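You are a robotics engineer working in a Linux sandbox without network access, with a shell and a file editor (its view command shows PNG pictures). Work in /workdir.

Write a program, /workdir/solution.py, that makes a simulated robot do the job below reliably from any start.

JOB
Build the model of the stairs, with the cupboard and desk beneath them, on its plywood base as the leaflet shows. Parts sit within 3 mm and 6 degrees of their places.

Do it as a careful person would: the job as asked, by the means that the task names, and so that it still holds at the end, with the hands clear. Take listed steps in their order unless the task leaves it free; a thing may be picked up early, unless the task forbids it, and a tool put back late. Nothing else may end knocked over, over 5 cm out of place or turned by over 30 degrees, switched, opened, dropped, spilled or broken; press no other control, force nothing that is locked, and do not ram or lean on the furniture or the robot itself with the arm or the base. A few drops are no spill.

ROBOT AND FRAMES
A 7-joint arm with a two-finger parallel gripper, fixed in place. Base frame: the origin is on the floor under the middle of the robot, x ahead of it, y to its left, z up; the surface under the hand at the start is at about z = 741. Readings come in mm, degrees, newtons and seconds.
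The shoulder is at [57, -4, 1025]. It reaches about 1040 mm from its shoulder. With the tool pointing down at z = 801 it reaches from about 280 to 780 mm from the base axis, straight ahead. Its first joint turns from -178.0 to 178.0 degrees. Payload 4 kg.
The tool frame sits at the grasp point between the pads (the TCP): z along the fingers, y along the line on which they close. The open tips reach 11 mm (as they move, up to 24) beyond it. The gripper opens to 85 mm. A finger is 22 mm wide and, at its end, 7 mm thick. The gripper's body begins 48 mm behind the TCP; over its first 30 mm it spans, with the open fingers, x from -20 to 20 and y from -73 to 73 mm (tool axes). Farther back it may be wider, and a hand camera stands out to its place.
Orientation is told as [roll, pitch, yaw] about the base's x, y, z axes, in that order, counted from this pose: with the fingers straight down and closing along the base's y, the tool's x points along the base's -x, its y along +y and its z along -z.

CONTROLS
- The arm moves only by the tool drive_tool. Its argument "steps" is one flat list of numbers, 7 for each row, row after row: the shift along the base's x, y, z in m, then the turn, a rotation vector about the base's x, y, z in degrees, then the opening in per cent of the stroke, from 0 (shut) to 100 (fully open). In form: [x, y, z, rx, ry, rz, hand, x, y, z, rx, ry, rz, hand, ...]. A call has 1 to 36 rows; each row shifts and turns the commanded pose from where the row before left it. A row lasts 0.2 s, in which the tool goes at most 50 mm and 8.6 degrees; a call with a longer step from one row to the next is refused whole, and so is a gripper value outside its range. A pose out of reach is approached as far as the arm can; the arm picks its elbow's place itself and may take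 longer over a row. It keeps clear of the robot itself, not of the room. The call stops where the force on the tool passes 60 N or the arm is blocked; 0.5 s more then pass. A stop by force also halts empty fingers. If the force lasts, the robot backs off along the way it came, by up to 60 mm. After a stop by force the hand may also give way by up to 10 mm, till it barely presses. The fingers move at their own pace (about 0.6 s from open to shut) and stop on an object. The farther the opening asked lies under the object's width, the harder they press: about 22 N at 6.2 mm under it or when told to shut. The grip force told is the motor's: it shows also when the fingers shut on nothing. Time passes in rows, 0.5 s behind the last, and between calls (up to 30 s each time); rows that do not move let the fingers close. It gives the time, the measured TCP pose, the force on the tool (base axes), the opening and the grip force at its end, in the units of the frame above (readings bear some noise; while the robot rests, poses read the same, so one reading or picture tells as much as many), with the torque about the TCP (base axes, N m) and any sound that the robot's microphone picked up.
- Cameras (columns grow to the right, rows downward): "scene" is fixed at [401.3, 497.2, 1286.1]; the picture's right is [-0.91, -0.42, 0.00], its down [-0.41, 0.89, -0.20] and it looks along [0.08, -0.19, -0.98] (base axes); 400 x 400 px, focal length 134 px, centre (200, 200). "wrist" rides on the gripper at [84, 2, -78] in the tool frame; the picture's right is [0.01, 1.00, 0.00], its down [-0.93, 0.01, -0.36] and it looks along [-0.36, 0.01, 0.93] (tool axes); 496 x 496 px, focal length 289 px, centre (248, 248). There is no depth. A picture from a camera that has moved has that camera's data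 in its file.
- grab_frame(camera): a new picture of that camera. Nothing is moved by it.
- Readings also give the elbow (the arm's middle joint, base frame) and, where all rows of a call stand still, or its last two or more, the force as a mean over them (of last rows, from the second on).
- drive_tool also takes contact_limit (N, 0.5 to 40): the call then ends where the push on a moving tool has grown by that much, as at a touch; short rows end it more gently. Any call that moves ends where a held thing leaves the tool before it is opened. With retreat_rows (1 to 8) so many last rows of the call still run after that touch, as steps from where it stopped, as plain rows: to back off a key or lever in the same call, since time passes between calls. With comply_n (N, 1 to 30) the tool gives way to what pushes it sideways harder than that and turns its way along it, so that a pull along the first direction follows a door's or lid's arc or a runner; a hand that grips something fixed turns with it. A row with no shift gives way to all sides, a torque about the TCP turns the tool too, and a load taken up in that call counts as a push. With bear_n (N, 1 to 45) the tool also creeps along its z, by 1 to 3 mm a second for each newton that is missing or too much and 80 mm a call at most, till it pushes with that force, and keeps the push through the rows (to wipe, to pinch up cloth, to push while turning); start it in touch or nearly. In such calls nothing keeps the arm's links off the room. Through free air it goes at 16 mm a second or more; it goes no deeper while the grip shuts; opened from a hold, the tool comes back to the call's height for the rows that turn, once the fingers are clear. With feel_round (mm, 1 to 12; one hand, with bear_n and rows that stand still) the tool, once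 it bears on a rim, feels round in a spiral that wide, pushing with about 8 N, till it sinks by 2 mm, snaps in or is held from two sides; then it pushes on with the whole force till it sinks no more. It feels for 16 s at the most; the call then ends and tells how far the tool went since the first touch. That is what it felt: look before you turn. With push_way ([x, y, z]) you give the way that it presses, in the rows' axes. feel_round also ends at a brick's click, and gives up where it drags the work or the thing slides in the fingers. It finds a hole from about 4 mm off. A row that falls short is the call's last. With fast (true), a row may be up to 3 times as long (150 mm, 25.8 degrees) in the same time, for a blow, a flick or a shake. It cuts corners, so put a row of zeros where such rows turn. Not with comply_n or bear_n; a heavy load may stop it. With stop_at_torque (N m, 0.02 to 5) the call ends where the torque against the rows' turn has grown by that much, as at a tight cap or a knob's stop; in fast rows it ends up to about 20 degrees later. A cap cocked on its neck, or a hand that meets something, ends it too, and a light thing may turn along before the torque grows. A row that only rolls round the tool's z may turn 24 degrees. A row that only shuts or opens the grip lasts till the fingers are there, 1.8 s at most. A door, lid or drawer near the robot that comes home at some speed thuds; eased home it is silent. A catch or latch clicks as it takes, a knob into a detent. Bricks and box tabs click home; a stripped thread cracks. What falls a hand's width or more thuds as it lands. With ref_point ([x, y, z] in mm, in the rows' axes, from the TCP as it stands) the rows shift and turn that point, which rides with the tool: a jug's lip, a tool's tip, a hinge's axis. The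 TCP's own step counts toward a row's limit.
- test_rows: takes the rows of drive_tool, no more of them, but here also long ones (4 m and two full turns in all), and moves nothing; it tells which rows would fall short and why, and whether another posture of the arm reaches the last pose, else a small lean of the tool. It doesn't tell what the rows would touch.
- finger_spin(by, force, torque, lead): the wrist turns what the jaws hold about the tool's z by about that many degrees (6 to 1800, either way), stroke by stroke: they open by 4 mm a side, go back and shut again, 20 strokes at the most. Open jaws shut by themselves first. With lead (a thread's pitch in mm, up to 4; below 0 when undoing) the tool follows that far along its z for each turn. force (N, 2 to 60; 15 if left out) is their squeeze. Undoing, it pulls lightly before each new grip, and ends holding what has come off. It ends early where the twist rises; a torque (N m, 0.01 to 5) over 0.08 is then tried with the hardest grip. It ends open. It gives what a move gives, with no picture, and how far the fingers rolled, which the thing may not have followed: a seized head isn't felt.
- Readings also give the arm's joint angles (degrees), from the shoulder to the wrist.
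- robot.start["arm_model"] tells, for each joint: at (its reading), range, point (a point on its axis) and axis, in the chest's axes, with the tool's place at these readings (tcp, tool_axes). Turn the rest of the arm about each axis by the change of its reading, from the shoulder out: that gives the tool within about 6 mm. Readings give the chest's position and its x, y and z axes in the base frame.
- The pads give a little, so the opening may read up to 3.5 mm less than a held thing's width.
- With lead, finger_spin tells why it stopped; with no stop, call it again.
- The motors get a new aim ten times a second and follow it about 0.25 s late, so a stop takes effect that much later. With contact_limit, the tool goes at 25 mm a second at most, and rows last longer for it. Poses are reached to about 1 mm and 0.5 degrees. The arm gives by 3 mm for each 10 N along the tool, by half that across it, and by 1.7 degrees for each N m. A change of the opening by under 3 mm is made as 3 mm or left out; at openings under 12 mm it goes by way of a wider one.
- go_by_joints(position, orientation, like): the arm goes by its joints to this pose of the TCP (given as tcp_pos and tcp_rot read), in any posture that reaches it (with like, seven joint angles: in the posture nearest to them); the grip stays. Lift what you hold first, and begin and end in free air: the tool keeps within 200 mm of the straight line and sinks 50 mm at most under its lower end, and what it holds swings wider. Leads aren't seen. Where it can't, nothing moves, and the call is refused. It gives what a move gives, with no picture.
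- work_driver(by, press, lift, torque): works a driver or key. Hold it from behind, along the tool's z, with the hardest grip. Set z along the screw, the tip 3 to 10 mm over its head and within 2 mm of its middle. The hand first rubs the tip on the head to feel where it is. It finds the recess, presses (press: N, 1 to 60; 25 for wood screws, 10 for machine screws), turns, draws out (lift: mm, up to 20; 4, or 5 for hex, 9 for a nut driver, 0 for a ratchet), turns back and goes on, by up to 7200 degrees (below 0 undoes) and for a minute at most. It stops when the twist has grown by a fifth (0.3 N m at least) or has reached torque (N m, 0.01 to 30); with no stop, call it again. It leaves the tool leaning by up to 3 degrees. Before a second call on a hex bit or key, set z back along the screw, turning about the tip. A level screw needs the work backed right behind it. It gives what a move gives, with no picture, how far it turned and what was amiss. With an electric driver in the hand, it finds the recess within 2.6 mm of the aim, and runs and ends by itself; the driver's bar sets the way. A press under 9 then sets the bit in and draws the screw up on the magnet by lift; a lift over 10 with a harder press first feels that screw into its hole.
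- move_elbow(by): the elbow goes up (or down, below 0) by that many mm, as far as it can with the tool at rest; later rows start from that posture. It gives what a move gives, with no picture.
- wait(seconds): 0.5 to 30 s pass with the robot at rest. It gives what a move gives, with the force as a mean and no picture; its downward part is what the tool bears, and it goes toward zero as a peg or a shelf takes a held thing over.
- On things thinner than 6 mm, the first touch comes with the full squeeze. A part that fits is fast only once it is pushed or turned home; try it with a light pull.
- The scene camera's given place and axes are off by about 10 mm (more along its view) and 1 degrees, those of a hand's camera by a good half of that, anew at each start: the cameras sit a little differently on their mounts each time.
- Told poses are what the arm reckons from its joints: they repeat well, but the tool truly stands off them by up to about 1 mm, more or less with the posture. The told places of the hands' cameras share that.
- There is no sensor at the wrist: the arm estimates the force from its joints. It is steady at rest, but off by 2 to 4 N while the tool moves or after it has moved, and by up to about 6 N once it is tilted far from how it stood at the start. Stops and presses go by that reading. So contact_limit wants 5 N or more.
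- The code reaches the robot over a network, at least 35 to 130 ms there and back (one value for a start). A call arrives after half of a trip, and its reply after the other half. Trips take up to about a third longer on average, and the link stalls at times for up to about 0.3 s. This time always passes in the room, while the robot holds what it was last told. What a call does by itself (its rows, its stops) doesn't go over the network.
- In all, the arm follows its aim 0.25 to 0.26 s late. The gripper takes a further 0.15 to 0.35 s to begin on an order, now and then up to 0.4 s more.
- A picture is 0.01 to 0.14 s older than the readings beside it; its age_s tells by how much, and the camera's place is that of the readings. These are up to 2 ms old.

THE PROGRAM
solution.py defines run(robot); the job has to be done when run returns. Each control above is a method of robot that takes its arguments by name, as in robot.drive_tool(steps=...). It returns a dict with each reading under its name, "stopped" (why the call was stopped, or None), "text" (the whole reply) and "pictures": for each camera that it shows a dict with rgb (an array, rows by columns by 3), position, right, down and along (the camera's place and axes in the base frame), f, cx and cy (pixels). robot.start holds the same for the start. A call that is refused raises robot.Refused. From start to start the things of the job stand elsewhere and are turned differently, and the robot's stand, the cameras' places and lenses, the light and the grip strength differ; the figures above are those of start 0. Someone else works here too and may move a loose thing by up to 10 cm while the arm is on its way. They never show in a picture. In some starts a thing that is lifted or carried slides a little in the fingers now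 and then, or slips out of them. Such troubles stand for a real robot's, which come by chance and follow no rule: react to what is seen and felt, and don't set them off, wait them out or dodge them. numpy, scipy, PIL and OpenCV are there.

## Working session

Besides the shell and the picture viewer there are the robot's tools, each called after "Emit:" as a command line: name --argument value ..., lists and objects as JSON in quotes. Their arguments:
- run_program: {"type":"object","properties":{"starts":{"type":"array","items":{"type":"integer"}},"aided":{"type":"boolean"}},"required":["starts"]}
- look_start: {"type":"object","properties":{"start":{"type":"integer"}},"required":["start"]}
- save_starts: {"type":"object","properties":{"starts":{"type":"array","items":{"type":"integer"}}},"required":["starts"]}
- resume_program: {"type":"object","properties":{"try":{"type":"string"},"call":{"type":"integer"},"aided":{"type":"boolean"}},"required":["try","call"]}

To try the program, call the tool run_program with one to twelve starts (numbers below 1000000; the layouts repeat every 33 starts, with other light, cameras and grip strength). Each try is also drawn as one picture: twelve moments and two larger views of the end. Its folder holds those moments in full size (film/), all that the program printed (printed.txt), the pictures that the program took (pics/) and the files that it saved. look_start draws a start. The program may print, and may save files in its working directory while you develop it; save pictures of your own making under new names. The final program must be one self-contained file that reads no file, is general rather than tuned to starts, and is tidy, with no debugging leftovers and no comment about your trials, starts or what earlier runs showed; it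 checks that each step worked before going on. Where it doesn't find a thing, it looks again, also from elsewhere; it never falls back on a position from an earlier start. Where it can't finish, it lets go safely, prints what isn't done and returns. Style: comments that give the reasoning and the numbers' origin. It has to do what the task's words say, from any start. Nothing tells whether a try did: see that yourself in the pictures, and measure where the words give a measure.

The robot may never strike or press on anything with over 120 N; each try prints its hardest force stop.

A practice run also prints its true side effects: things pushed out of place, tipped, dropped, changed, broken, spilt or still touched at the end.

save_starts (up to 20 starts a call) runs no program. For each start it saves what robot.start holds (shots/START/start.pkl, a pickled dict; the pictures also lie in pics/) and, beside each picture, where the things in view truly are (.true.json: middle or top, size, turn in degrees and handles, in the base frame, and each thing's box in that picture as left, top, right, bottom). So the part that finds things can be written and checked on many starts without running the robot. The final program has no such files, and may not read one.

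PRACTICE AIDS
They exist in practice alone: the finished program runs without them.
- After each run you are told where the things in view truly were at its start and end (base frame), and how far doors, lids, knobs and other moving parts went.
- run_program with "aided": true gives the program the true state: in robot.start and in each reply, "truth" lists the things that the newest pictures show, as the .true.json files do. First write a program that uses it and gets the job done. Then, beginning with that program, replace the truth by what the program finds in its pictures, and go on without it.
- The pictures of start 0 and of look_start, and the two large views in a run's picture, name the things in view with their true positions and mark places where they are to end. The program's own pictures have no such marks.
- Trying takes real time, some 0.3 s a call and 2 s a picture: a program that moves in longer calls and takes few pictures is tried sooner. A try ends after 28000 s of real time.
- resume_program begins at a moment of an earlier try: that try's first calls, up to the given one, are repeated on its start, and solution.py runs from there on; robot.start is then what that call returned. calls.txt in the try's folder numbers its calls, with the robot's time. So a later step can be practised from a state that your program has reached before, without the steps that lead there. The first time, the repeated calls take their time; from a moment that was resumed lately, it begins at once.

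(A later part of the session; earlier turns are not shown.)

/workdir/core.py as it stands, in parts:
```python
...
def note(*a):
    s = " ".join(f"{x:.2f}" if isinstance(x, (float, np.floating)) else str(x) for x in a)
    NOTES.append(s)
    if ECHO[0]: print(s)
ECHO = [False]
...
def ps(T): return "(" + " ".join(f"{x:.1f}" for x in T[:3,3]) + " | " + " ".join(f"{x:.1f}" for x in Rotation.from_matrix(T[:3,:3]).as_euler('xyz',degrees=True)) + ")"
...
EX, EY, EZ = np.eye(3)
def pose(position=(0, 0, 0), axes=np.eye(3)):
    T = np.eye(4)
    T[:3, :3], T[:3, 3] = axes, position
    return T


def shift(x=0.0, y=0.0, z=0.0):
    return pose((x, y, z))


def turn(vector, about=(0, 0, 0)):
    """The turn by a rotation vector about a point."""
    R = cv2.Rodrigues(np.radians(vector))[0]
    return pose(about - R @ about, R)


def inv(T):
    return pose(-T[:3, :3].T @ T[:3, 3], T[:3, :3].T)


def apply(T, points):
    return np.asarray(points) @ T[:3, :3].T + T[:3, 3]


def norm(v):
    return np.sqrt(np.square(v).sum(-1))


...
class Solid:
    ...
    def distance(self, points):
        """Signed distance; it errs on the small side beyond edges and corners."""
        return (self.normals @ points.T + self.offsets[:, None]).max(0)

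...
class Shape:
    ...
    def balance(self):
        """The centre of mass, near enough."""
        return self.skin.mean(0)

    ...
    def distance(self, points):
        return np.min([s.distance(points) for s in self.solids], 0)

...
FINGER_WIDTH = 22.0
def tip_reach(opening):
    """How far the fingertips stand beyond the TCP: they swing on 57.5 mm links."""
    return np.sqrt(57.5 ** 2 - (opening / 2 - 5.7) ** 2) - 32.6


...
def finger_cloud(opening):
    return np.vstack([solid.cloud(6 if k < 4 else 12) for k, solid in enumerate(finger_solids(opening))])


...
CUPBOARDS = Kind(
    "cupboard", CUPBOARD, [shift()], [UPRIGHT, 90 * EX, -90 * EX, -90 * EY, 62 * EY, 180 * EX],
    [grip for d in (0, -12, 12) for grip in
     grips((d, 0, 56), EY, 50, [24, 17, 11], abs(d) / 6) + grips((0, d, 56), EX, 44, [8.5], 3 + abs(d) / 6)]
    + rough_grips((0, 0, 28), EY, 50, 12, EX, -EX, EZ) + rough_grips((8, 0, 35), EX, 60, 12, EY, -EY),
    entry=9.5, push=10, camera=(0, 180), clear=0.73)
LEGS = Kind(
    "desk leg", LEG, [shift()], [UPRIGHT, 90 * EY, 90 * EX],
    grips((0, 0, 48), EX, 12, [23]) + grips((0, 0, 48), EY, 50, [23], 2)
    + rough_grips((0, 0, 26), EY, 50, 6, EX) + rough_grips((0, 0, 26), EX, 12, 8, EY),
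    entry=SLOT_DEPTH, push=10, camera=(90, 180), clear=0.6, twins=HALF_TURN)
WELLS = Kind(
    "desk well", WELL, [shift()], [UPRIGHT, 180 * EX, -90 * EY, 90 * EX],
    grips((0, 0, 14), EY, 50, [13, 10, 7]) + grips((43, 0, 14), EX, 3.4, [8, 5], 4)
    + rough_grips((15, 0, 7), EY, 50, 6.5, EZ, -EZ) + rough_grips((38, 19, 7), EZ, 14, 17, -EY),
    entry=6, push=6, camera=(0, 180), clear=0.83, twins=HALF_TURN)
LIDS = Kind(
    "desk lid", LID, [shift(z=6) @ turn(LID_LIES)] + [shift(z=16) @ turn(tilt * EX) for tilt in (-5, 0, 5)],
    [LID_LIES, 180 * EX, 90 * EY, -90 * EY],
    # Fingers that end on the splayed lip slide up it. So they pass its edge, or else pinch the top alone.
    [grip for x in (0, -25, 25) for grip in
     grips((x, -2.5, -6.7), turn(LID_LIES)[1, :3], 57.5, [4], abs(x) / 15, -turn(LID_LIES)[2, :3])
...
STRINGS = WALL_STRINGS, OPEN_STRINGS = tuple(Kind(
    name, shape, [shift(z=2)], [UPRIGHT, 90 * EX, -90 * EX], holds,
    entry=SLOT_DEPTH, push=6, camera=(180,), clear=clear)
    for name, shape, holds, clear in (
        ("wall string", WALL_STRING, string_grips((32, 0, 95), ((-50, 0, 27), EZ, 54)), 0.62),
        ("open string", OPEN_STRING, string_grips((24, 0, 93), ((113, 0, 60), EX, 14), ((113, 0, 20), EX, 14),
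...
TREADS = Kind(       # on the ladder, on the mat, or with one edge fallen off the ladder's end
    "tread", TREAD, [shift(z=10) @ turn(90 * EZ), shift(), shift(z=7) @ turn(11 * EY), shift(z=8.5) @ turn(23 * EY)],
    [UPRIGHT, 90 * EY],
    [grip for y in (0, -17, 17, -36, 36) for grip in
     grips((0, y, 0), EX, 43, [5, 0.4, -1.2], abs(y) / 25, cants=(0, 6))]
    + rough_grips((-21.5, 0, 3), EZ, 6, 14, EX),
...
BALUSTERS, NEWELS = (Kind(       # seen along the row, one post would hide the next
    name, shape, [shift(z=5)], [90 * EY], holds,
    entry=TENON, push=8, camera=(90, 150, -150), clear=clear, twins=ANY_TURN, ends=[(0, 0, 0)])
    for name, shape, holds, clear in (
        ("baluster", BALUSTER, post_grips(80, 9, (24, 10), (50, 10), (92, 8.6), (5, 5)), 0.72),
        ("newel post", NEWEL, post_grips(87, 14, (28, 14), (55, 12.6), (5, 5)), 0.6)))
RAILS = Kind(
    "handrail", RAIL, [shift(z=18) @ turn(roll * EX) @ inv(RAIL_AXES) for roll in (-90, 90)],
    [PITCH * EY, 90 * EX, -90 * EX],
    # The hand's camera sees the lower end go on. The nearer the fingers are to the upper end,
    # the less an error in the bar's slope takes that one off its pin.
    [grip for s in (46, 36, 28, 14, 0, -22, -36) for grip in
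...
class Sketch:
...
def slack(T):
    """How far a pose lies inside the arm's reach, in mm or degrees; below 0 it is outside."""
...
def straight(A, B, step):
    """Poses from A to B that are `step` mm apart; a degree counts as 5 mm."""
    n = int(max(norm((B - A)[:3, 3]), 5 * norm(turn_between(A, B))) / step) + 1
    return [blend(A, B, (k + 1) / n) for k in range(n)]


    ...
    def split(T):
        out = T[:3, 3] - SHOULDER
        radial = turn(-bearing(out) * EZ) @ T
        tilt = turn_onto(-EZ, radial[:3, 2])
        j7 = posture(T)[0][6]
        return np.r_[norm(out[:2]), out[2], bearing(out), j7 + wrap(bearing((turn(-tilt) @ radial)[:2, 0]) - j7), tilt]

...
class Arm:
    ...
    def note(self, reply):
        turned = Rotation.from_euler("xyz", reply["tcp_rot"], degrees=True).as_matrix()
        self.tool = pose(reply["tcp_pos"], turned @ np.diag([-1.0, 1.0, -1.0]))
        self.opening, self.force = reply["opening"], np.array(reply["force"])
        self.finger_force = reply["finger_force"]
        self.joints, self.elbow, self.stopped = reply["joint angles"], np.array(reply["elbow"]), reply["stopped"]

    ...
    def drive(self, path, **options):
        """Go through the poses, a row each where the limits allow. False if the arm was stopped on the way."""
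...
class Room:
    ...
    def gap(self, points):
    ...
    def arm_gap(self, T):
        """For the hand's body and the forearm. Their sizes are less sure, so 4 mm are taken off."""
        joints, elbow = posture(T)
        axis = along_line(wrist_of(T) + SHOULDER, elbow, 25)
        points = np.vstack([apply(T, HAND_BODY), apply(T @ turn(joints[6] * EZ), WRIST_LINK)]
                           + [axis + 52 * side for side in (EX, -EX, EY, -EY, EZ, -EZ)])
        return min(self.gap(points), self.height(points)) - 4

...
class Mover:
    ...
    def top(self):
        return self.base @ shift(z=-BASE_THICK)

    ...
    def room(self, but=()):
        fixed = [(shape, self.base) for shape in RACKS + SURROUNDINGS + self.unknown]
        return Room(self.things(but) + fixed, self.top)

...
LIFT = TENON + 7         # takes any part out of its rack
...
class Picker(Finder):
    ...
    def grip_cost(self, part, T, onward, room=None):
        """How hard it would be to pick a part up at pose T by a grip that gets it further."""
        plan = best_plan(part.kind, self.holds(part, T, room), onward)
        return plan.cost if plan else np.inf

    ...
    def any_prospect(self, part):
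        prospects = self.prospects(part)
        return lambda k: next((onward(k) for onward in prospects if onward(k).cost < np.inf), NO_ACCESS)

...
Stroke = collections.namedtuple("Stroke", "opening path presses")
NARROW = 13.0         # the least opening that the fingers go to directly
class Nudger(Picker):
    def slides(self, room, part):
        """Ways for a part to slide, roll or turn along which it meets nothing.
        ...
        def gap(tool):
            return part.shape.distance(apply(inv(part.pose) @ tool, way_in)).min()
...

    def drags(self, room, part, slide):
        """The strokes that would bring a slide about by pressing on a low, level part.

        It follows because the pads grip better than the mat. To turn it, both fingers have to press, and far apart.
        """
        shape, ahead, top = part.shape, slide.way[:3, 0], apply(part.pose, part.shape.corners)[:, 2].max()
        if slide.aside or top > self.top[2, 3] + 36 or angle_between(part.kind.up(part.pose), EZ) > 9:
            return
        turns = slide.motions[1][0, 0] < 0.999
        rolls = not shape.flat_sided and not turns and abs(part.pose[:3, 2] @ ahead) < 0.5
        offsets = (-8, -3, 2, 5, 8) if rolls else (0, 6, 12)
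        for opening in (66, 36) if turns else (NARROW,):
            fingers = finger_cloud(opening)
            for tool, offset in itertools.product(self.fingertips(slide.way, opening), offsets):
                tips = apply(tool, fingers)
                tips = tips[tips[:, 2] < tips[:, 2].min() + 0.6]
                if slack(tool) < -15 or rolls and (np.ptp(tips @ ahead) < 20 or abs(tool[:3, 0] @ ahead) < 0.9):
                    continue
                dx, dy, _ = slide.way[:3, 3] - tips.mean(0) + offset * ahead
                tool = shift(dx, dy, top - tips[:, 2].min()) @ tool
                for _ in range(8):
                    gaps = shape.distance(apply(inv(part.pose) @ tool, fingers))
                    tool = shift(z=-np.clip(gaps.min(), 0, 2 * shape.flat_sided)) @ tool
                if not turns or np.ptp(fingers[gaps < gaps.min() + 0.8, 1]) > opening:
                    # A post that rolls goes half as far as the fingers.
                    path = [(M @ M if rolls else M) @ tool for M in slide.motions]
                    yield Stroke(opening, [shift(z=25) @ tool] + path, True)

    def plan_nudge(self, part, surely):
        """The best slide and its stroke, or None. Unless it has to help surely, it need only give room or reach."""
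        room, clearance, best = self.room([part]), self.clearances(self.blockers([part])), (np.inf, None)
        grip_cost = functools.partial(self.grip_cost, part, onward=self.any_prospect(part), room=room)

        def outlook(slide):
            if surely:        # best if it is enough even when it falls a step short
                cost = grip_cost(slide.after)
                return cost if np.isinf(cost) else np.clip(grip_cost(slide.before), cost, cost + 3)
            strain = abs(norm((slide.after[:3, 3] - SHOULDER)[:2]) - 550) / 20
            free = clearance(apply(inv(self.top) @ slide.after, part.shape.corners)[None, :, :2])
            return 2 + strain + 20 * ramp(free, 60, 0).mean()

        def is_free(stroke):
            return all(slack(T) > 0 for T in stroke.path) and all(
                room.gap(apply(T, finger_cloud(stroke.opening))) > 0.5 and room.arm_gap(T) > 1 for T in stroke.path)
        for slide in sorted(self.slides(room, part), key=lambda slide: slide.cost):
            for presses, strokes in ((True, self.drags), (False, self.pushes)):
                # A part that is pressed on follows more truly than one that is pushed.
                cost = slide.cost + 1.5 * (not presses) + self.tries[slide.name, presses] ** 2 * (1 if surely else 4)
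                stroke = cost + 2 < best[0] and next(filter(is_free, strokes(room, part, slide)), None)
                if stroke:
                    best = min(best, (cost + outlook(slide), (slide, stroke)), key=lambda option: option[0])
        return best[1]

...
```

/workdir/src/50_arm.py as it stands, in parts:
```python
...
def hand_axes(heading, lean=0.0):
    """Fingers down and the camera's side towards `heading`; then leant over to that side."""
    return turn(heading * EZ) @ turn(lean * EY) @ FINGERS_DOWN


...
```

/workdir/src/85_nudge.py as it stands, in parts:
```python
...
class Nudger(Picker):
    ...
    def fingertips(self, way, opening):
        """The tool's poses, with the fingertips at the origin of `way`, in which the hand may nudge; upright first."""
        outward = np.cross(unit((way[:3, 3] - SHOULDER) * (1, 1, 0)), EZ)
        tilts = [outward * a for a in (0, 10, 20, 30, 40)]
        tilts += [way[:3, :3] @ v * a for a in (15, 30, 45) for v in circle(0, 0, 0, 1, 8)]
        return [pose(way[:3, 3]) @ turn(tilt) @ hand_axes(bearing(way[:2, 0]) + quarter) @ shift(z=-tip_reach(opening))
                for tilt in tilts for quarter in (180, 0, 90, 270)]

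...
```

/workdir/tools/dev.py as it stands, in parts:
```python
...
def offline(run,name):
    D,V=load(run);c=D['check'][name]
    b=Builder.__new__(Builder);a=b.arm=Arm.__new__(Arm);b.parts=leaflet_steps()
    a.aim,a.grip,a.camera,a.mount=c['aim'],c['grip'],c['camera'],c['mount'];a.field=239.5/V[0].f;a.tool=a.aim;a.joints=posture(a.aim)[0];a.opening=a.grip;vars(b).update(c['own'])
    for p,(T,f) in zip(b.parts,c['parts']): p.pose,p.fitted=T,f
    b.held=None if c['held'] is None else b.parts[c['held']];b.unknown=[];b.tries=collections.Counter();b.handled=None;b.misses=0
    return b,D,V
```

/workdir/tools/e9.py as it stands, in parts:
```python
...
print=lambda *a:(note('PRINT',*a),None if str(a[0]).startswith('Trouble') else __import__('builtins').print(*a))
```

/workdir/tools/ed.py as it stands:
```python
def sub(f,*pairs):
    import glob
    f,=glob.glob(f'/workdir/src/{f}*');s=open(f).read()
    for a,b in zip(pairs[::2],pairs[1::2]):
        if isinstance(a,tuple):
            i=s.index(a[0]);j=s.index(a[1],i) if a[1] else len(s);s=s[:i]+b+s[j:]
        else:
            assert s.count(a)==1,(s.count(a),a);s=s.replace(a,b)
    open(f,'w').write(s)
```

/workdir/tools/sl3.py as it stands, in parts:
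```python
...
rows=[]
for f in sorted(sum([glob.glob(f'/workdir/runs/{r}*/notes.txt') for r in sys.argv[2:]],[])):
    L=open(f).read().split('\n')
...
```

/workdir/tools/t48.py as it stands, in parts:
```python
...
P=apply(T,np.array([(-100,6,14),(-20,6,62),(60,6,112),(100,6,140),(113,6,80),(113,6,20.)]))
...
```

```bash
cd /workdir; python3 - <<'E'
import glob,re,numpy as np,collections
from core import *
K={k.name:k for k in (CUPBOARDS,LEGS,WELLS,LIDS,*STRINGS,TREADS,BALUSTERS,NEWELS,RAILS)}
R=collections.defaultdict(list)
for f in sorted(sum([glob.glob(f'/workdir/runs/{r}*/notes.txt') for r in ('029','032','033','038')],[])):
    L=open(f).read().split('\n')
    for l,n in zip(L,L[1:]):
        m=re.match(r'REVIEW ([a-z ]+) ([\d.]+) (\d+) \((.*)\)',l)
        if m:
            v=np.array(m[4].replace('|','').split(),float)
            if int(m[3])>80: R[m[1]].append((float(m[2]),np.linalg.norm(v[:3]),int(m[3])))
            else: R[m[1]+' few'].append((0,0,0))
            if n.startswith(' doubt'): print(f.split('/')[3],l[7:],n)
for k in K:
    a=np.array(R[k]).reshape(-1,3)
    if len(a): print(k,len(a),'few',len(R[k+' few']),'least %.2f'%(.65*K[k].clear),'support',np.percentile(a[:,0],[0,5,50]).round(2),'off',np.percentile(a[:,1],[50,95,100]).round(1))
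E
```

```text
029_start35 tread 0.54 253 (0.4 0.3 -0.1 | -0.2 0.1 0.3) 204  doubt 0.54 (0.4 0.4 -0.1 | -0.1 0.1 0.4)
029_start52 handrail 0.36 478 (0.5 1.5 0.1 | -0.4 0.1 0.5) 154  doubt 0.36 (0.5 1.7 -0.0 | -1.1 0.2 0.2)
029_start66 wall string 0.28 702 (0.0 2.7 0.9 | -1.1 0.1 -1.3) 73  doubt 0.60 (-0.2 -0.9 0.3 | -7.1 -0.0 -0.2)
029_start66 desk well 0.37 88 (1.1 -0.5 1.4 | 0.5 -1.4 -0.2) 79  doubt 0.48 (0.4 0.4 17.6 | -179.2 0.5 0.3)
029_start69 tread 0.54 250 (0.1 0.7 0.1 | -0.1 0.1 0.3) 160  doubt 0.54 (0.2 0.8 0.1 | -0.1 0.1 0.3)
029_start72 wall string 0.24 695 (0.7 -3.6 -0.2 | -0.1 -0.3 0.6) 81  doubt 0.64 (0.4 0.8 0.8 | 7.1 0.1 0.1)
029_start72 tread 0.55 235 (0.4 0.1 0.3 | 0.1 -0.3 -0.5) 171  doubt 0.55 (0.4 0.1 0.4 | 0.2 -0.3 -0.5)
032_start35 desk well 0.51 94 (1.3 -0.3 1.3 | -0.4 -0.8 1.3) 108  doubt 0.32 (3.1 -14.9 18.4 | 174.7 1.9 1.3)
033_start80 handrail 0.35 473 (0.1 -1.6 0.4 | -0.3 -0.4 -1.4) 147  doubt 0.32 (0.3 -1.9 0.3 | -1.8 -0.3 -2.5)
033_start81 tread 0.55 248 (-0.5 -0.1 0.3 | 0.1 -0.1 -0.1) 172  doubt 0.55 (-0.6 -0.0 0.4 | 0.1 -0.1 -0.1)
033_start81 tread 0.55 264 (-0.5 0.1 0.1 | 0.2 -0.3 0.1) 172  doubt 0.55 (-0.7 0.1 0.2 | 0.2 -0.3 0.2)
033_start81 tread 0.54 220 (-0.7 0.2 -0.3 | -0.2 -0.1 0.3) 172  doubt 0.55 (-0.8 0.2 -0.3 | -0.2 -0.2 0.4)
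033_start81 handrail 0.29 461 (0.4 0.3 1.2 | -0.3 -0.3 -0.4) 172  doubt 0.30 (0.4 1.5 1.0 | -1.0 -0.2 -0.1)
033_start82 tread 0.52 252 (-0.5 0.9 0.8 | -0.4 0.1 -0.8) 170  doubt 0.52 (-0.5 1.0 0.8 | -0.3 0.1 -0.8)
033_start82 tread 0.50 247 (-0.3 0.6 0.9 | -0.2 -0.3 -0.8) 170  doubt 0.50 (-0.5 0.8 1.0 | -0.1 -0.3 -0.8)
033_start82 tread 0.50 201 (-0.5 -0.3 0.5 | -0.0 0.5 -0.2) 170  doubt 0.50 (-0.8 -0.3 0.5 | 0.0 0.7 -0.2)
038_start26 desk well 0.45 214 (0.1 -0.1 2.4 | -0.6 -0.9 -1.0) 70  doubt 0.59 (-0.2 0.7 17.5 | 179.4 0.1 0.0)
038_start53 desk lid 0.43 231 (-0.4 -0.0 1.1 | 0.0 0.3 2.0) 143  doubt 0.44 (-0.6 -0.1 1.2 | 0.1 0.4 2.7)
038_start53 tread 0.54 314 (-0.5 0.7 0.6 | 0.3 -0.4 -0.4) 143  doubt 0.57 (-0.1 2.6 0.3 | 0.5 -0.5 -0.1)
038_start53 tread 0.55 339 (0.2 -0.8 0.4 | 0.1 -0.4 -0.4) 143  doubt 0.55 (0.1 -1.1 0.5 | 0.0 -0.4 -0.5)
038_start53 tread 0.54 286 (-0.6 0.1 0.4 | 0.3 -0.2 -0.3) 197  doubt 0.54 (-0.6 0.1 0.5 | 0.3 -0.3 -0.3)
038_start53 tread 0.53 266 (-0.2 0.0 0.5 | 0.1 -0.3 -0.2) 197  doubt 0.52 (-0.4 -0.0 0.5 | 0.2 -0.3 -0.2)
038_start53 tread 0.54 277 (-0.7 -0.2 0.2 | 0.1 0.1 -0.7) 197  doubt 0.54 (-0.7 -0.2 0.2 | 0.0 0.0 179.1)
038_start54 tread 0.54 270 (0.5 0.3 0.8 | 0.1 0.0 0.2) 191  doubt 0.54 (0.7 0.3 0.8 | 0.0 0.1 180.0)
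038_start58 tread 0.55 219 (0.1 0.3 0.3 | -0.3 -0.1 -0.7) 213  doubt 0.55 (0.1 0.3 0.3 | -0.3 -0.2 -0.7)
038_start58 tread 0.55 257 (-0.2 0.2 0.3 | -0.2 0.0 0.4) 213  doubt 0.55 (-0.2 0.2 0.3 | -0.2 0.0 0.5)
cupboard 70 few 0 least 0.47 support [0.52 0.54 0.62] off [0.9 1.5 2.1]
desk leg 31 few 37 least 0.39 support [0.57 0.61 0.67] off [0.6 1.1 1.9]
desk well 13 few 52 least 0.54 support [0.37 0.42 0.74] off [0.8 2.1 2.4]
desk lid 58 few 0 least 0.47 support [0.43 0.57 0.63] off [1.  1.3 1.7]
wall string 58 few 0 least 0.40 support [0.24 0.5  0.58] off [0.7 1.8 3.7]
open string 54 few 0 least 0.55 support [0.68 0.72 0.81] off [0.6 1.  1.5]
tread 292 few 0 least 0.55 support [0.5  0.55 0.64] off [0.8 1.3 2. ]
baluster 165 few 0 least 0.47 support [0.59 0.63 0.7 ] off [0.7 1.3 1.7]
newel post 74 few 0 least 0.39 support [0.61 0.67 0.77] off [0.8 1.5 1.9]
handrail 35 few 0 least 0.45 support [0.29 0.36 0.64] off [0.7 1.4 1.7]
```

```bash
cd /workdir/tools; cat > t60.py <<'E'
from dev import *
b,D,V=offline('038_start55','15t1');p=b.parts[15];room=b.room([p]);print(ps(inv(b.base)@p.pose),ps(b.base))
onward=b.any_prospect(p)
for s in sorted(b.slides(room,p),key=lambda s:s.cost):
    out=[]
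    for st in (b.drags,b.pushes):
        S=list(st(room,p,s));A=[x for x in S if all(slack(T)>0 for T in x.path)]
        F=[x for x in A if all(room.gap(apply(T,finger_cloud(x.opening)))>.5 for T in x.path)]
        G=[x for x in A if all(room.arm_gap(T)>1 for T in x.path)]
        out.append((len(S),len(A),len(F),len(G),len([x for x in F if any(x is y for y in G)])))
    print(s.name,len(s.motions),np.round(apply(inv(b.base)@s.after,p.shape.centre)),out,'%.1f'%b.grip_cost(p,s.after,onward,room))
E
time python3 t60.py 2>&1 | cut -c1-150 | head -60
```

```text
(117.0 -69.5 -12.3 | -122.5 -88.7 121.7) (504.5 -107.2 763.8 | 0.0 0.0 -97.0)
(2, 0) 3 [ 60. -69. -13.] [(276, 228, 0, 9, 0), (180, 111, 0, 13, 0)] inf
(4, 0) 3 [ 69. -79. -13.] [(70, 70, 14, 0, 0), (172, 97, 0, 0, 0)] inf
(6, 0) 3 [ 80. -69. -13.] [(276, 234, 0, 9, 0), (175, 105, 0, 8, 0)] inf
(2, 0) 4 [ 55. -69. -13.] [(276, 228, 0, 9, 0), (180, 110, 0, 12, 0)] inf
(4, 0) 4 [ 69. -84. -13.] [(70, 70, 14, 0, 0), (172, 97, 0, 0, 0)] 17.0
(6, 0) 4 [ 85. -69. -13.] [(276, 234, 0, 9, 0), (175, 105, 0, 8, 0)] inf
(2, 0) 5 [ 50. -69. -13.] [(276, 227, 0, 9, 0), (180, 110, 0, 12, 0)] inf
(4, 0) 5 [ 69. -89. -13.] [(70, 70, 12, 0, 0), (172, 97, 0, 0, 0)] 16.0
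(6, 0) 5 [ 90. -69. -13.] [(276, 234, 0, 9, 0), (175, 105, 0, 8, 0)] inf
(2, 0) 7 [ 40. -68. -13.] [(276, 225, 0, 9, 0), (180, 110, 0, 8, 0)] inf
(4, 0) 7 [ 69. -99. -13.] [(70, 70, 0, 0, 0), (172, 97, 0, 0, 0)] 13.5
(6, 0) 7 [100. -69. -13.] [(276, 234, 0, 9, 0), (175, 105, 0, 8, 0)] inf
(4, 0) 10 [  69. -114.  -13.] [(70, 70, 0, 0, 0), (172, 97, 0, 0, 0)] 11.0
(6, 0) 10 [115. -69. -13.] [(276, 234, 0, 9, 0), (175, 105, 0, 8, 0)] 16.4
(4, 0) 14 [  69. -134.  -13.] [(70, 41, 0, 0, 0), (172, 97, 0, 0, 0)] inf
(6, 0) 14 [135. -70. -13.] [(276, 234, 0, 9, 0), (175, 103, 0, 8, 0)] 12.0
real	0m26.379s
user	0m26.419s
sys	0m0.120s
```

```bash
cd /workdir/tools; sed -n 1,14p ../src/50_arm.py; cat > t61.py <<'E'
from dev import *
b,D,V=offline('038_start55','15t1');p=b.parts[15];room=b.room([p])
for X in (-100,-40,20,70,120):
  print('X',X)
  for a in (0,10,20,30,40,50):
    row=[]
    for d in range(-180,1,30) if a else [0]:
        s=''
        for q in (0,90,180,270):
            T=b.base@shift(X,-79,-9)@turn(a*np.cross(EZ,turn(d*EZ)[:3,0]))@hand_axes(q)@shift(z=-tip_reach(13))
            s+='.' if slack(T)<0 else 'x' if room.arm_gap(T)<1 else 'O'
        row.append(s)
    print('  ',a,*row)
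E
python3 t61.py
```

```text
# ----------------------------------------------------------------------------
# The arm. Its lengths and joint ranges are those of robot.start["arm_model"].
# ----------------------------------------------------------------------------

SHOULDER = np.array([60.0, 0.0, 1025.0])
UPPER_ARM, FOREARM, HAND = 421.0, 314.4, 309.5
LONGEST, SHORTEST = 716.0, 275.0       # shoulder to wrist, with the elbow well off both its stops
STROKE = 85.0
FINGERS_DOWN = turn(180 * EX)


def hand_axes(heading, lean=0.0):
    """Fingers down and the camera's side towards `heading`; then leant over to that side."""
    return turn(heading * EZ) @ turn(lean * EY) @ FINGERS_DOWN
X -100
   0 xOO.
   10 OOOO OOOO .... .... .... xxxx xxxx
   20 OOOO OOOO OOOO .... .... OxOx xxxx
   30 OOOO .OOO .... .... .... OxOO xxxx
   40 OOOO OOxO .... .... .... OxOO xxxx
   50 OOxO OOxO .... .... .... xxOO xxxx
X -40
   0 xxx.
   10 xxxx xxxx .... .... .... xxxx xxxx
   20 xxxx OOOx .... .... .... xxxx xxxx
   30 xOxO OxOO .... .... .... Ox.x xxxx
   40 OOOO OOOO .... .... .... OxOO xxxx
   50 xOxO OOxO .... .... .... xxOO xxxx
X 20
   0 xxxx
   10 xxxx xxxx .... .... xxxx xxxx xxxx
   20 xxxx xxxx .... .... OxOO OxOx xxxx
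   30 xxxx OxOx .... .... OxOO Ox.x xxxx
   40 xxxx OxOO .... .... .... OxOO xxxx
   50 xxxx OxxO .... .... .... xxOO xxxx
X 70
   0 xxxx
   10 xxxx xxxx .... .... OxOx xxxx xxxx
   20 xxxx OxOx .... .... OxOO OxOx xxxx
   30 xxxx OxOx .... .... OxOO Ox.x xxxx
   40 xxxx OxOO .... .... OxOO Ox.O xxxx
   50 xxxx .... .... .... OOOx xOOO xOxO
X 120
   0 xxxx
   10 xxx. xxx. .... OxOx OxOx xxxx xxxx
   20 xxxx .... .... .... Ox.O OOOO OOOO
   30 xxxx OxOx .... .... OOOO OO.O OOOO
   40 xxxx .... .... .... OOOO OO.O OOOO
   50 xxxx .... .... .... OOOx xOOx xOOO
```

```bash
cd /workdir/tools; python3 - <<'E'
from ed import sub
sub('85', '''    def drags(self, room, part, slide):''', '''    def pokes(self, room, part, slide):
        """The strokes that would push a post endwise with one corner of a finger, as along the base's side."""
        if part.shape.flat_sided or slide.aside != 0 or abs(part.pose[:3, 2] @ slide.way[:3, 0]) < 0.99:
            return
        end, height = apply(inv(slide.way) @ part.pose, part.shape.corners).min(0)[0], room.height(slide.way[:3, 3])
        for lean, heading, quarter, opening, side in itertools.product(
                (0, 20, 32, 45), range(0, 360, 30), (90, 270, 0, 180), (NARROW, 36), (-1, 1)):
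            tool = turn(heading * EZ) @ turn(lean * EY) @ hand_axes(quarter)
            x, y, z = apply(tool, finger_cloud(opening)).T
            # The finger passes a millimetre over the mat, and its corner 2 mm beyond the post's axis.
            dz = 1 - height - z.min()
            dy = side * (2 - (side * y[z + dz < 1]).max())
            dx = end - 3 - x[z + dz < 8].max()
            tool = slide.way @ shift(dx, dy, dz) @ tool
            path = [pose(4 * slide.way[:3, 0]) @ M @ tool for M in slide.motions]
            yield Stroke(opening, [tool @ shift(z=-35), tool] + path, False)

    def drags(self, room, part, slide):''')
sub('85', '((True, self.drags), (False, self.pushes))', '((True, self.drags), (False, self.pushes), (False, self.pokes))')
E
cd ..; cat src/*.py > core.py; cd tools; cat > t62.py <<'E'
from dev import *
import core,multiprocessing as mp
ECHO[0]=False
def job(a):
    run,X,sg,k=a
    b,D,V=offline(run,'12');del D,V
    for p in b.parts[:k]: p.pose,p.fitted=b.base@p.place,True
    p=b.parts[k];p.pose=b.top@shift(X,-64.2-p.shape.high[0])@turn((0 if sg else 180)*EZ)@p.kind.faces[0]
    t=time.time()
    if b.grip_cost(p,p.pose,b.any_prospect(p))<np.inf: return a,'grip',0
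    used=[];pk=b.pokes
    def pokes(*a):
        for s in pk(*a): used.append(s);yield s
    b.pokes=pokes
    for sure in (True,False):
        r=b.plan_nudge(p,sure)
        if r: return a,('poke' if any(r[1] is s for s in used) else 'drag' if r[1].presses else 'push')+'?'*(not sure),time.time()-t
    return a,'NONE',time.time()-t
runs=sys.argv[1:];XS=(-90,-45,0,35,70,110)
with mp.Pool(os.cpu_count()) as P:
    R=P.map(job,[(r,X,i%2,k) for r in runs for k in (15,17) for i,X in enumerate(XS)],1)
for i in range(0,len(R),6): print(R[i][0][0],R[i][0][3],*[f'{r[1]}({r[2]:.0f})' for r in R[i:i+6]])
E
nproc; time timeout 560 python3 t62.py 038_start55 038_start53 038_start58 038_start59
```

```text
2
real	9m20.010s
user	0m1.057s
sys	0m0.053s
```

```bash
cd /workdir/tools; pkill -f t62.py; python3 - <<'E'
s=open('t62.py').read()
s=s[:s.index('with mp.Pool')]+'''for r in runs:
    for k in (15,17):
        print(r,k,*['%s(%.0f)'%job((r,X,i%2,k))[1:] for i,X in enumerate(XS)],flush=True)
'''
open('t62.py','w').write(s)
E
export OMP_NUM_THREADS=1 OPENBLAS_NUM_THREADS=1; (timeout 560 python3 t62.py 038_start55 038_start53 > /tmp/a.txt 2>&1 &) ; timeout 560 python3 t62.py 038_start58 038_start59 > /tmp/b.txt 2>&1; cat /tmp/a.txt /tmp/b.txt | cut -c1-200 | tail -30
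```

```text
038_start55 15 drag(32) drag(36) poke?(70) poke?(69) poke?(59) drag(33)
038_start58 15 drag(30) drag(33) poke?(67) poke?(68) poke?(59) drag(31)
```

```bash
cd /workdir/tools; cat > t63.py <<'E'
from dev import *
ECHO[0]=False
for run in sys.argv[1:]:
  b,D,V=offline(run,'12');del D,V;k=15
  for p in b.parts[:k]: p.pose,p.fitted=b.base@p.place,True
  p=b.parts[k];room=b.room([p])
  for X in (-20,10,40,70):
    p.pose=b.top@shift(X,-64.2-p.shape.high[0])@p.kind.faces[0];t=time.time();out=collections.defaultdict(list)
    for s in b.slides(room,p):
        if s.aside!=0 or abs(s.way[:3,0]@b.base[:3,0])<.9: continue
        S=[x for x in b.pokes(room,p,s) if all(slack(T)>0 for T in x.path[:2]+x.path[-1:])]
        F=[x for x in S if all(room.gap(apply(T,finger_cloud(x.opening)))>.5 for T in x.path)]
        G=[x for x in F if all(room.arm_gap(T)>1 for T in x.path)]
        out[round(s.way[:3,0]@b.base[:3,0])].append(f'{5*len(s.motions)-5}:{len(S)}/{len(F)}/{len(G)}')
    print(run,X,dict(out),int(time.time()-t),flush=True)
E
export OMP_NUM_THREADS=1 OPENBLAS_NUM_THREADS=1; timeout 500 python3 t63.py 038_start55 038_start53 | tr -d "'"
```

```text
038_start55 -20 {-1: [10:635/36/0, 15:632/36/0, 20:629/36/0, 30:626/34/0, 45:610/34/0, 65:583/24/0, 90:580/24/0], 1: [10:593/30/8, 15:593/28/8, 20:593/28/7, 30:591/26/2, 45:589/26/0, 65:588/24/0, 90:588/24/0]} 9
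038_start55 10 {-1: [10:643/34/0, 15:641/34/0, 20:639/34/0, 30:635/34/0, 45:623/34/0, 65:608/32/0, 90:580/24/0], 1: [10:589/26/1, 15:589/26/0, 20:588/24/0, 30:588/24/0, 45:588/24/0, 65:588/24/0, 90:586/24/0]} 9
038_start55 40 {-1: [10:619/42/2, 15:619/42/2, 20:619/42/2, 30:619/34/2, 45:617/34/0, 65:603/34/0, 90:594/32/0], 1: [10:590/24/0, 15:590/24/0, 20:590/24/0, 30:590/24/0, 45:589/24/0, 65:585/24/0, 90:574/24/0]} 9
038_start55 70 {-1: [10:622/56/12, 15:620/56/10, 20:620/52/5, 30:613/50/4, 45:610/42/2, 65:610/34/2, 90:604/34/0], 1: [10:611/26/1, 15:611/26/0, 20:611/26/0, 30:610/26/0, 45:604/26/0, 65:593/24/0]} 8
038_start53 -20 {-1: [10:617/28/0, 15:616/28/0, 20:616/28/0, 30:614/26/0, 45:610/26/0, 65:608/24/0, 90:605/24/0], 1: [10:654/38/8, 15:654/36/8, 20:654/36/7, 30:652/34/2, 45:624/30/0, 65:613/24/0, 90:605/24/0]} 11
038_start53 10 {-1: [10:650/38/2, 15:643/34/2, 20:633/34/2, 30:619/28/0, 45:615/28/0, 65:609/26/0, 90:606/24/0], 1: [10:636/30/1, 15:628/30/0, 20:620/24/0, 30:618/24/0, 45:614/24/0, 65:608/24/0, 90:606/24/0]} 11
038_start53 40 {-1: [10:654/44/1, 15:652/44/1, 20:652/44/1, 30:652/36/1, 45:638/32/0, 65:612/28/0, 90:606/26/0], 1: [10:614/24/0, 15:614/24/0, 20:614/24/0, 30:611/24/0, 45:610/24/0, 65:608/24/0, 90:605/24/0]} 11
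038_start53 70 {-1: [10:652/60/6, 15:652/58/4, 20:652/54/1, 30:648/52/1, 45:640/44/0, 65:638/36/0, 90:602/28/0], 1: [10:611/26/1, 15:611/26/0, 20:611/26/0, 30:611/26/0, 45:609/26/0, 65:608/26/0]} 10
```

```bash
cd /workdir/tools; python3 - <<'E'
from ed import sub
sub('85', ('    def pokes(self, room, part, slide):', '    def drags(self, room, part, slide):'), '''    def rolls(self, room, part, slide):
        """The strokes that would roll a post under the fingertips. These slope where the hand has to lean away."""
        shape, axis = part.shape, part.pose[:3, 2] @ slide.way[:3, :3]
        if shape.flat_sided or slide.aside != 0 or abs(axis[1]) < 0.98:
            return
        radius, height = -shape.distance(shape.balance[None])[0], room.height(slide.way[:3, 3])
        for behind, lean in itertools.product((19, 12, 7, 4), (0, 12, 22, 32, 45)):
            for heading, quarter in itertools.product(range(0, 360, 30) if lean else [0], (180, 0, 90, 270)):
                tool = turn(heading * EZ) @ turn(lean * EY) @ hand_axes(quarter)
                x, y, z = apply(tool, FINGERTIPS).T
                dx = -behind - x.min()
                lifts = np.where(abs(x + dx) < radius, np.sqrt(abs(radius ** 2 - (x + dx) ** 2)) - z, -np.inf)
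                touch = lifts.argmax()
                sine = (x[touch] + dx) / radius
                if abs(sine) < 0.55 and height + lifts[touch] + z.min() > 3:
                    # The fingers go along with the post, and as far again down their own slope.
                    tool = slide.way @ shift(dx, -y[touch], lifts[touch]) @ tool
                    path = [shift(z=-max(sine, 0) * min(norm(M[:3, 3]), behind + 2)) @ M @ M @ tool
                            for M in slide.motions]
                    yield Stroke(NARROW, [shift(z=25) @ tool] + path, True)

''')
E
grep -n "def drags" -B3 -A28 ../src/85_nudge.py | cut -c1-130; cat ed.py
```

```text
101-                            for M in slide.motions]
102-                    yield Stroke(NARROW, [shift(z=25) @ tool] + path, True)
103-
104:    def drags(self, room, part, slide):
105-        """The strokes that would bring a slide about by pressing on a low, level part.
106-
107-        It follows because the pads grip better than the mat. To turn it, both fingers have to press, and far apart.
108-        """
109-        shape, ahead, top = part.shape, slide.way[:3, 0], apply(part.pose, part.shape.corners)[:, 2].max()
110-        if slide.aside or top > self.top[2, 3] + 36 or angle_between(part.kind.up(part.pose), EZ) > 9:
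111-            return
112-        turns = slide.motions[1][0, 0] < 0.999
113-        rolls = not shape.flat_sided and not turns and abs(part.pose[:3, 2] @ ahead) < 0.5
114-        offsets = (-8, -3, 2, 5, 8) if rolls else (0, 6, 12)
115-        for opening in (66, 36) if turns else (NARROW,):
116-            fingers = finger_cloud(opening)
117-            for tool, offset in itertools.product(self.fingertips(slide.way, opening), offsets):
118-                tips = apply(tool, fingers)
119-                tips = tips[tips[:, 2] < tips[:, 2].min() + 0.6]
120-                if slack(tool) < -15 or rolls and (np.ptp(tips @ ahead) < 20 or abs(tool[:3, 0] @ ahead) < 0.9):
121-                    continue
122-                dx, dy, _ = slide.way[:3, 3] - tips.mean(0) + offset * ahead
123-                tool = shift(dx, dy, top - tips[:, 2].min()) @ tool
124-                for _ in range(8):
125-                    gaps = shape.distance(apply(inv(part.pose) @ tool, fingers))
126-                    tool = shift(z=-np.clip(gaps.min(), 0, 2 * shape.flat_sided)) @ tool
127-                if not turns or np.ptp(fingers[gaps < gaps.min() + 0.8, 1]) > opening:
128-                    # A post that rolls goes half as far as the fingers.
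129-                    path = [(M @ M if rolls else M) @ tool for M in slide.motions]
130-                    yield Stroke(opening, [shift(z=25) @ tool] + path, True)
131-
132-    def plan_nudge(self, part, surely):
def sub(f,*pairs):
    import glob
    f,=glob.glob(f'/workdir/src/{f}*');s=open(f).read()
    for a,b in zip(pairs[::2],pairs[1::2]):
        if isinstance(a,tuple):
            i=s.index(a[0]);j=s.index(a[1],i) if a[1] else len(s);s=s[:i]+b+s[j:]
        else:
            assert s.count(a)==1,(s.count(a),a);s=s.replace(a,b)
    open(f,'w').write(s)
```

```bash
cd /workdir/tools; python3 - <<'E'
from ed import sub
sub('85', ('        rolls = not shape.flat_sided and not turns', '    def plan_nudge'), '''        if not shape.flat_sided and not turns and abs(part.pose[:3, 2] @ ahead) < 0.5:       # it would roll
            return
        for opening in (66, 36) if turns else (NARROW,):
            fingers = finger_cloud(opening)
            for tool, offset in itertools.product(self.fingertips(slide.way, opening), (0, 6, 12)):
                if slack(tool) < -15:
                    continue
                tips = apply(tool, fingers)
                tips = tips[tips[:, 2] < tips[:, 2].min() + 0.6]
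                dx, dy, _ = slide.way[:3, 3] - tips.mean(0) + offset * ahead
                tool = shift(dx, dy, top - tips[:, 2].min()) @ tool
                for _ in range(8):
                    gaps = shape.distance(apply(inv(part.pose) @ tool, fingers))
                    tool = shift(z=-np.clip(gaps.min(), 0, 2 * shape.flat_sided)) @ tool
                if not turns or np.ptp(fingers[gaps < gaps.min() + 0.8, 1]) > opening:
                    yield Stroke(opening, [shift(z=25) @ tool] + [M @ tool for M in slide.motions], True)

''')
sub('85', '((True, self.drags), (False, self.pushes), (False, self.pokes))', '((True, self.drags), (True, self.rolls), (False, self.pushes))')
sub('85', '''NARROW = 13.0         # the least opening that the fingers go to directly
''', '''NARROW = 13.0         # the least opening that the fingers go to directly
FINGERTIPS = np.array([(x, side * (NARROW / 2 + y), tip_reach(NARROW)) for side in (-1, 1)
                       for x in np.linspace(-0.5, 0.5, 23) * FINGER_WIDTH for y in np.linspace(0, 7.5, 8)])
''')
sub('85', '''            return all(slack(T) > 0 for T in stroke.path) and all(
                room.gap(apply(T, finger_cloud(stroke.opening))) > 0.5 and room.arm_gap(T) > 1 for T in stroke.path)
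''', '''            return all(slack(T) > 0 and room.gap(apply(T, finger_cloud(stroke.opening))) > 0.5 and room.arm_gap(T) > 1
                       for T in stroke.path[1:] + stroke.path[:1])
''')
E
cd ..; cat src/*.py > core.py; cd tools; cat > t63.py <<'E'
from dev import *
ECHO[0]=False
for run in sys.argv[1:]:
 for k in (15,17):
  b,D,V=offline(run,'12');del D,V
  for p in b.parts[:k]: p.pose,p.fitted=b.base@p.place,True
  p=b.parts[k];room=b.room([p]);out=[];t=time.time()
  for X in (-90,-50,-20,10,40,70,110):
    p.pose=b.top@shift(X,-64.2-p.shape.high[0])@p.kind.faces[0]
    for s in b.slides(room,p):
        if s.aside!=0 or s.way[:3,0]@b.base[:3,1]>-.9 or len(s.motions)!=4: continue
        F=[x for x in b.rolls(room,p,s) if all(room.gap(apply(T,finger_cloud(x.opening)))>.5 for T in x.path[1:]+x.path[:1])]
        G=[x for x in F if all(slack(T)>0 and room.arm_gap(T)>1 for T in x.path)]
        out.append(f'{X}:{len(F)}/{len(G)}')
  print(run,k,*out,int(time.time()-t),flush=True)
E
export OMP_NUM_THREADS=1 OPENBLAS_NUM_THREADS=1; timeout 500 python3 t63.py 038_start55 038_start53 038_start56 038_start59
```

```text
038_start55 15 -90:45/12 -50:34/4 -20:28/0 10:26/0 40:30/2 70:28/1 110:32/6 3
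038_start55 17 -90:78/14 -50:70/2 -20:66/1 10:63/1 40:62/6 70:64/10 110:68/15 4
038_start53 15 -90:40/16 -50:34/7 -20:28/1 10:26/0 40:30/2 70:28/1 110:41/6 5
038_start53 17 -90:65/20 -50:68/5 -20:64/4 10:64/2 40:64/6 70:66/6 110:82/20 6
038_start56 15 -90:44/17 -50:34/10 -20:28/2 10:26/0 40:30/1 70:28/1 110:40/9 5
038_start56 17 -90:77/27 -50:70/17 -20:66/13 10:64/11 40:64/13 70:66/15 110:80/24 6
038_start59 15 -90:32/10 -50:32/9 -20:25/4 10:26/1 40:30/1 70:28/1 110:40/9 4
038_start59 17 -90:46/16 -50:55/9 -20:64/12 10:62/10 40:63/10 70:66/10 110:82/22 5
```

```bash
cd /workdir/tools; python3 - <<'E'
from ed import sub
sub('85', '''        for behind, lean in itertools.product((19, 12, 7, 4), (0, 12, 22, 32, 45)):
            for heading, quarter in itertools.product(range(0, 360, 30) if lean else [0], (180, 0, 90, 270)):
                tool = turn(heading * EZ) @ turn(lean * EY) @ hand_axes(quarter)''', '''        for behind, lean in itertools.product((19, 11, 6, 4), (0, 12, 20, 28, 36, 45)):
            for heading, roll in itertools.product(range(0, 360, 15) if lean else [0], range(0, 360, 45)):
                tool = turn(heading * EZ) @ turn(lean * EY) @ hand_axes(roll)''')
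E
cd ..; cat src/*.py > core.py; cd tools; export OMP_NUM_THREADS=1 OPENBLAS_NUM_THREADS=1; timeout 500 python3 t63.py 038_start55 038_start53 038_start56 038_start58
```

```text
038_start55 15 -90:153/44 -50:116/21 -20:108/8 10:104/1 40:102/4 70:98/4 110:126/27 14
038_start55 17 -90:396/63 -50:335/7 -20:287/5 10:279/6 40:276/16 70:274/22 110:365/91 20
038_start53 15 -90:142/51 -50:110/20 -20:104/7 10:108/4 40:108/4 70:106/8 110:143/17 18
038_start53 17 -90:322/86 -50:311/23 -20:279/15 10:282/16 40:294/20 70:308/30 110:426/102 25
038_start56 15 -90:152/60 -50:116/30 -20:108/13 10:108/5 40:108/5 70:106/11 110:142/31 17
038_start56 17 -90:387/123 -50:331/57 -20:297/53 10:294/47 40:296/49 70:304/52 110:421/120 25
038_start58 15 -90:152/37 -50:118/16 -20:110/4 10:109/1 40:108/3 70:106/10 110:142/26 14
038_start58 17 -90:402/48 -50:341/3 -20:305/1 10:302/5 40:302/17 70:306/28 110:416/98 19
```

```bash
cd /workdir/tools; python3 - <<'E'
from ed import sub
sub('80', ('        # A slender part that has come only half', '            note(" SET BACK"'), '''        # A part that has come only half of the way is poorly held, and still in its rack: it gets a new grip.
        pads = (tip_reach(arm.opening) - 10) * EZ
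        if norm(apply(self.in_hand @ inv(gripped), pads) - pads) > LIFT / 2:
            arm.drive(straight(arm.aim, shift(z=-LIFT) @ arm.aim, 2), contact_limit=5)
''')
E
grep -n "def review" -A24 ../src/90_builder.py | cut -c1-150
```

```text
147:    def review(self):
148-        """Look the model over, for a fall or a hard try may have upset a part that was in its place."""
149-        with self.warily():
150-            views = self.look_model_over()
151-        self.check_lean(views)
152-        for part in [p for p in self.parts if p.fitted]:
153-            blockers, least = self.blockers([part]), 0.65 * part.kind.clear
154-            found = fit(part.shape, part.pose, views, [1, 1, 1, 1, 1, 2], blockers=blockers)
155-            off = inv(self.base @ part.place) @ found.pose
156-            note("REVIEW", part.kind.name, found.support, int(found.count), ps(off), views[0].id)
157-            for view in views: mark(view, part.shape, found.pose)
158-            # Much is hidden by now, so a part has to be seen plainly to be off, or to be gone.
159-            if found.count > 80 and (found.support < least or not is_small(part, off)):
160-                score, T = polish(part.shape, part.pose, views, blockers)
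161-                note(" doubt", score, ps(inv(self.base @ part.place) @ T))
162-                if score > max(least, min(found.support, least) + 0.1):
163-                    self.judge(part, T)
164-                elif found.support < least / 2:
165-                    self.find_again(part)
166-                    self.judge(part, part.pose)
167-
168-    def straighten(self, part):
169-        """Right a string that leans in its slots without lifting it, for others may rest on it. Else False."""
170-        arm, off = self.arm, inv(self.base @ part.place) @ part.pose
171-        if norm(off[:3, 3]) > 4 or norm(turn_between(np.eye(4), off)) > 12:
```

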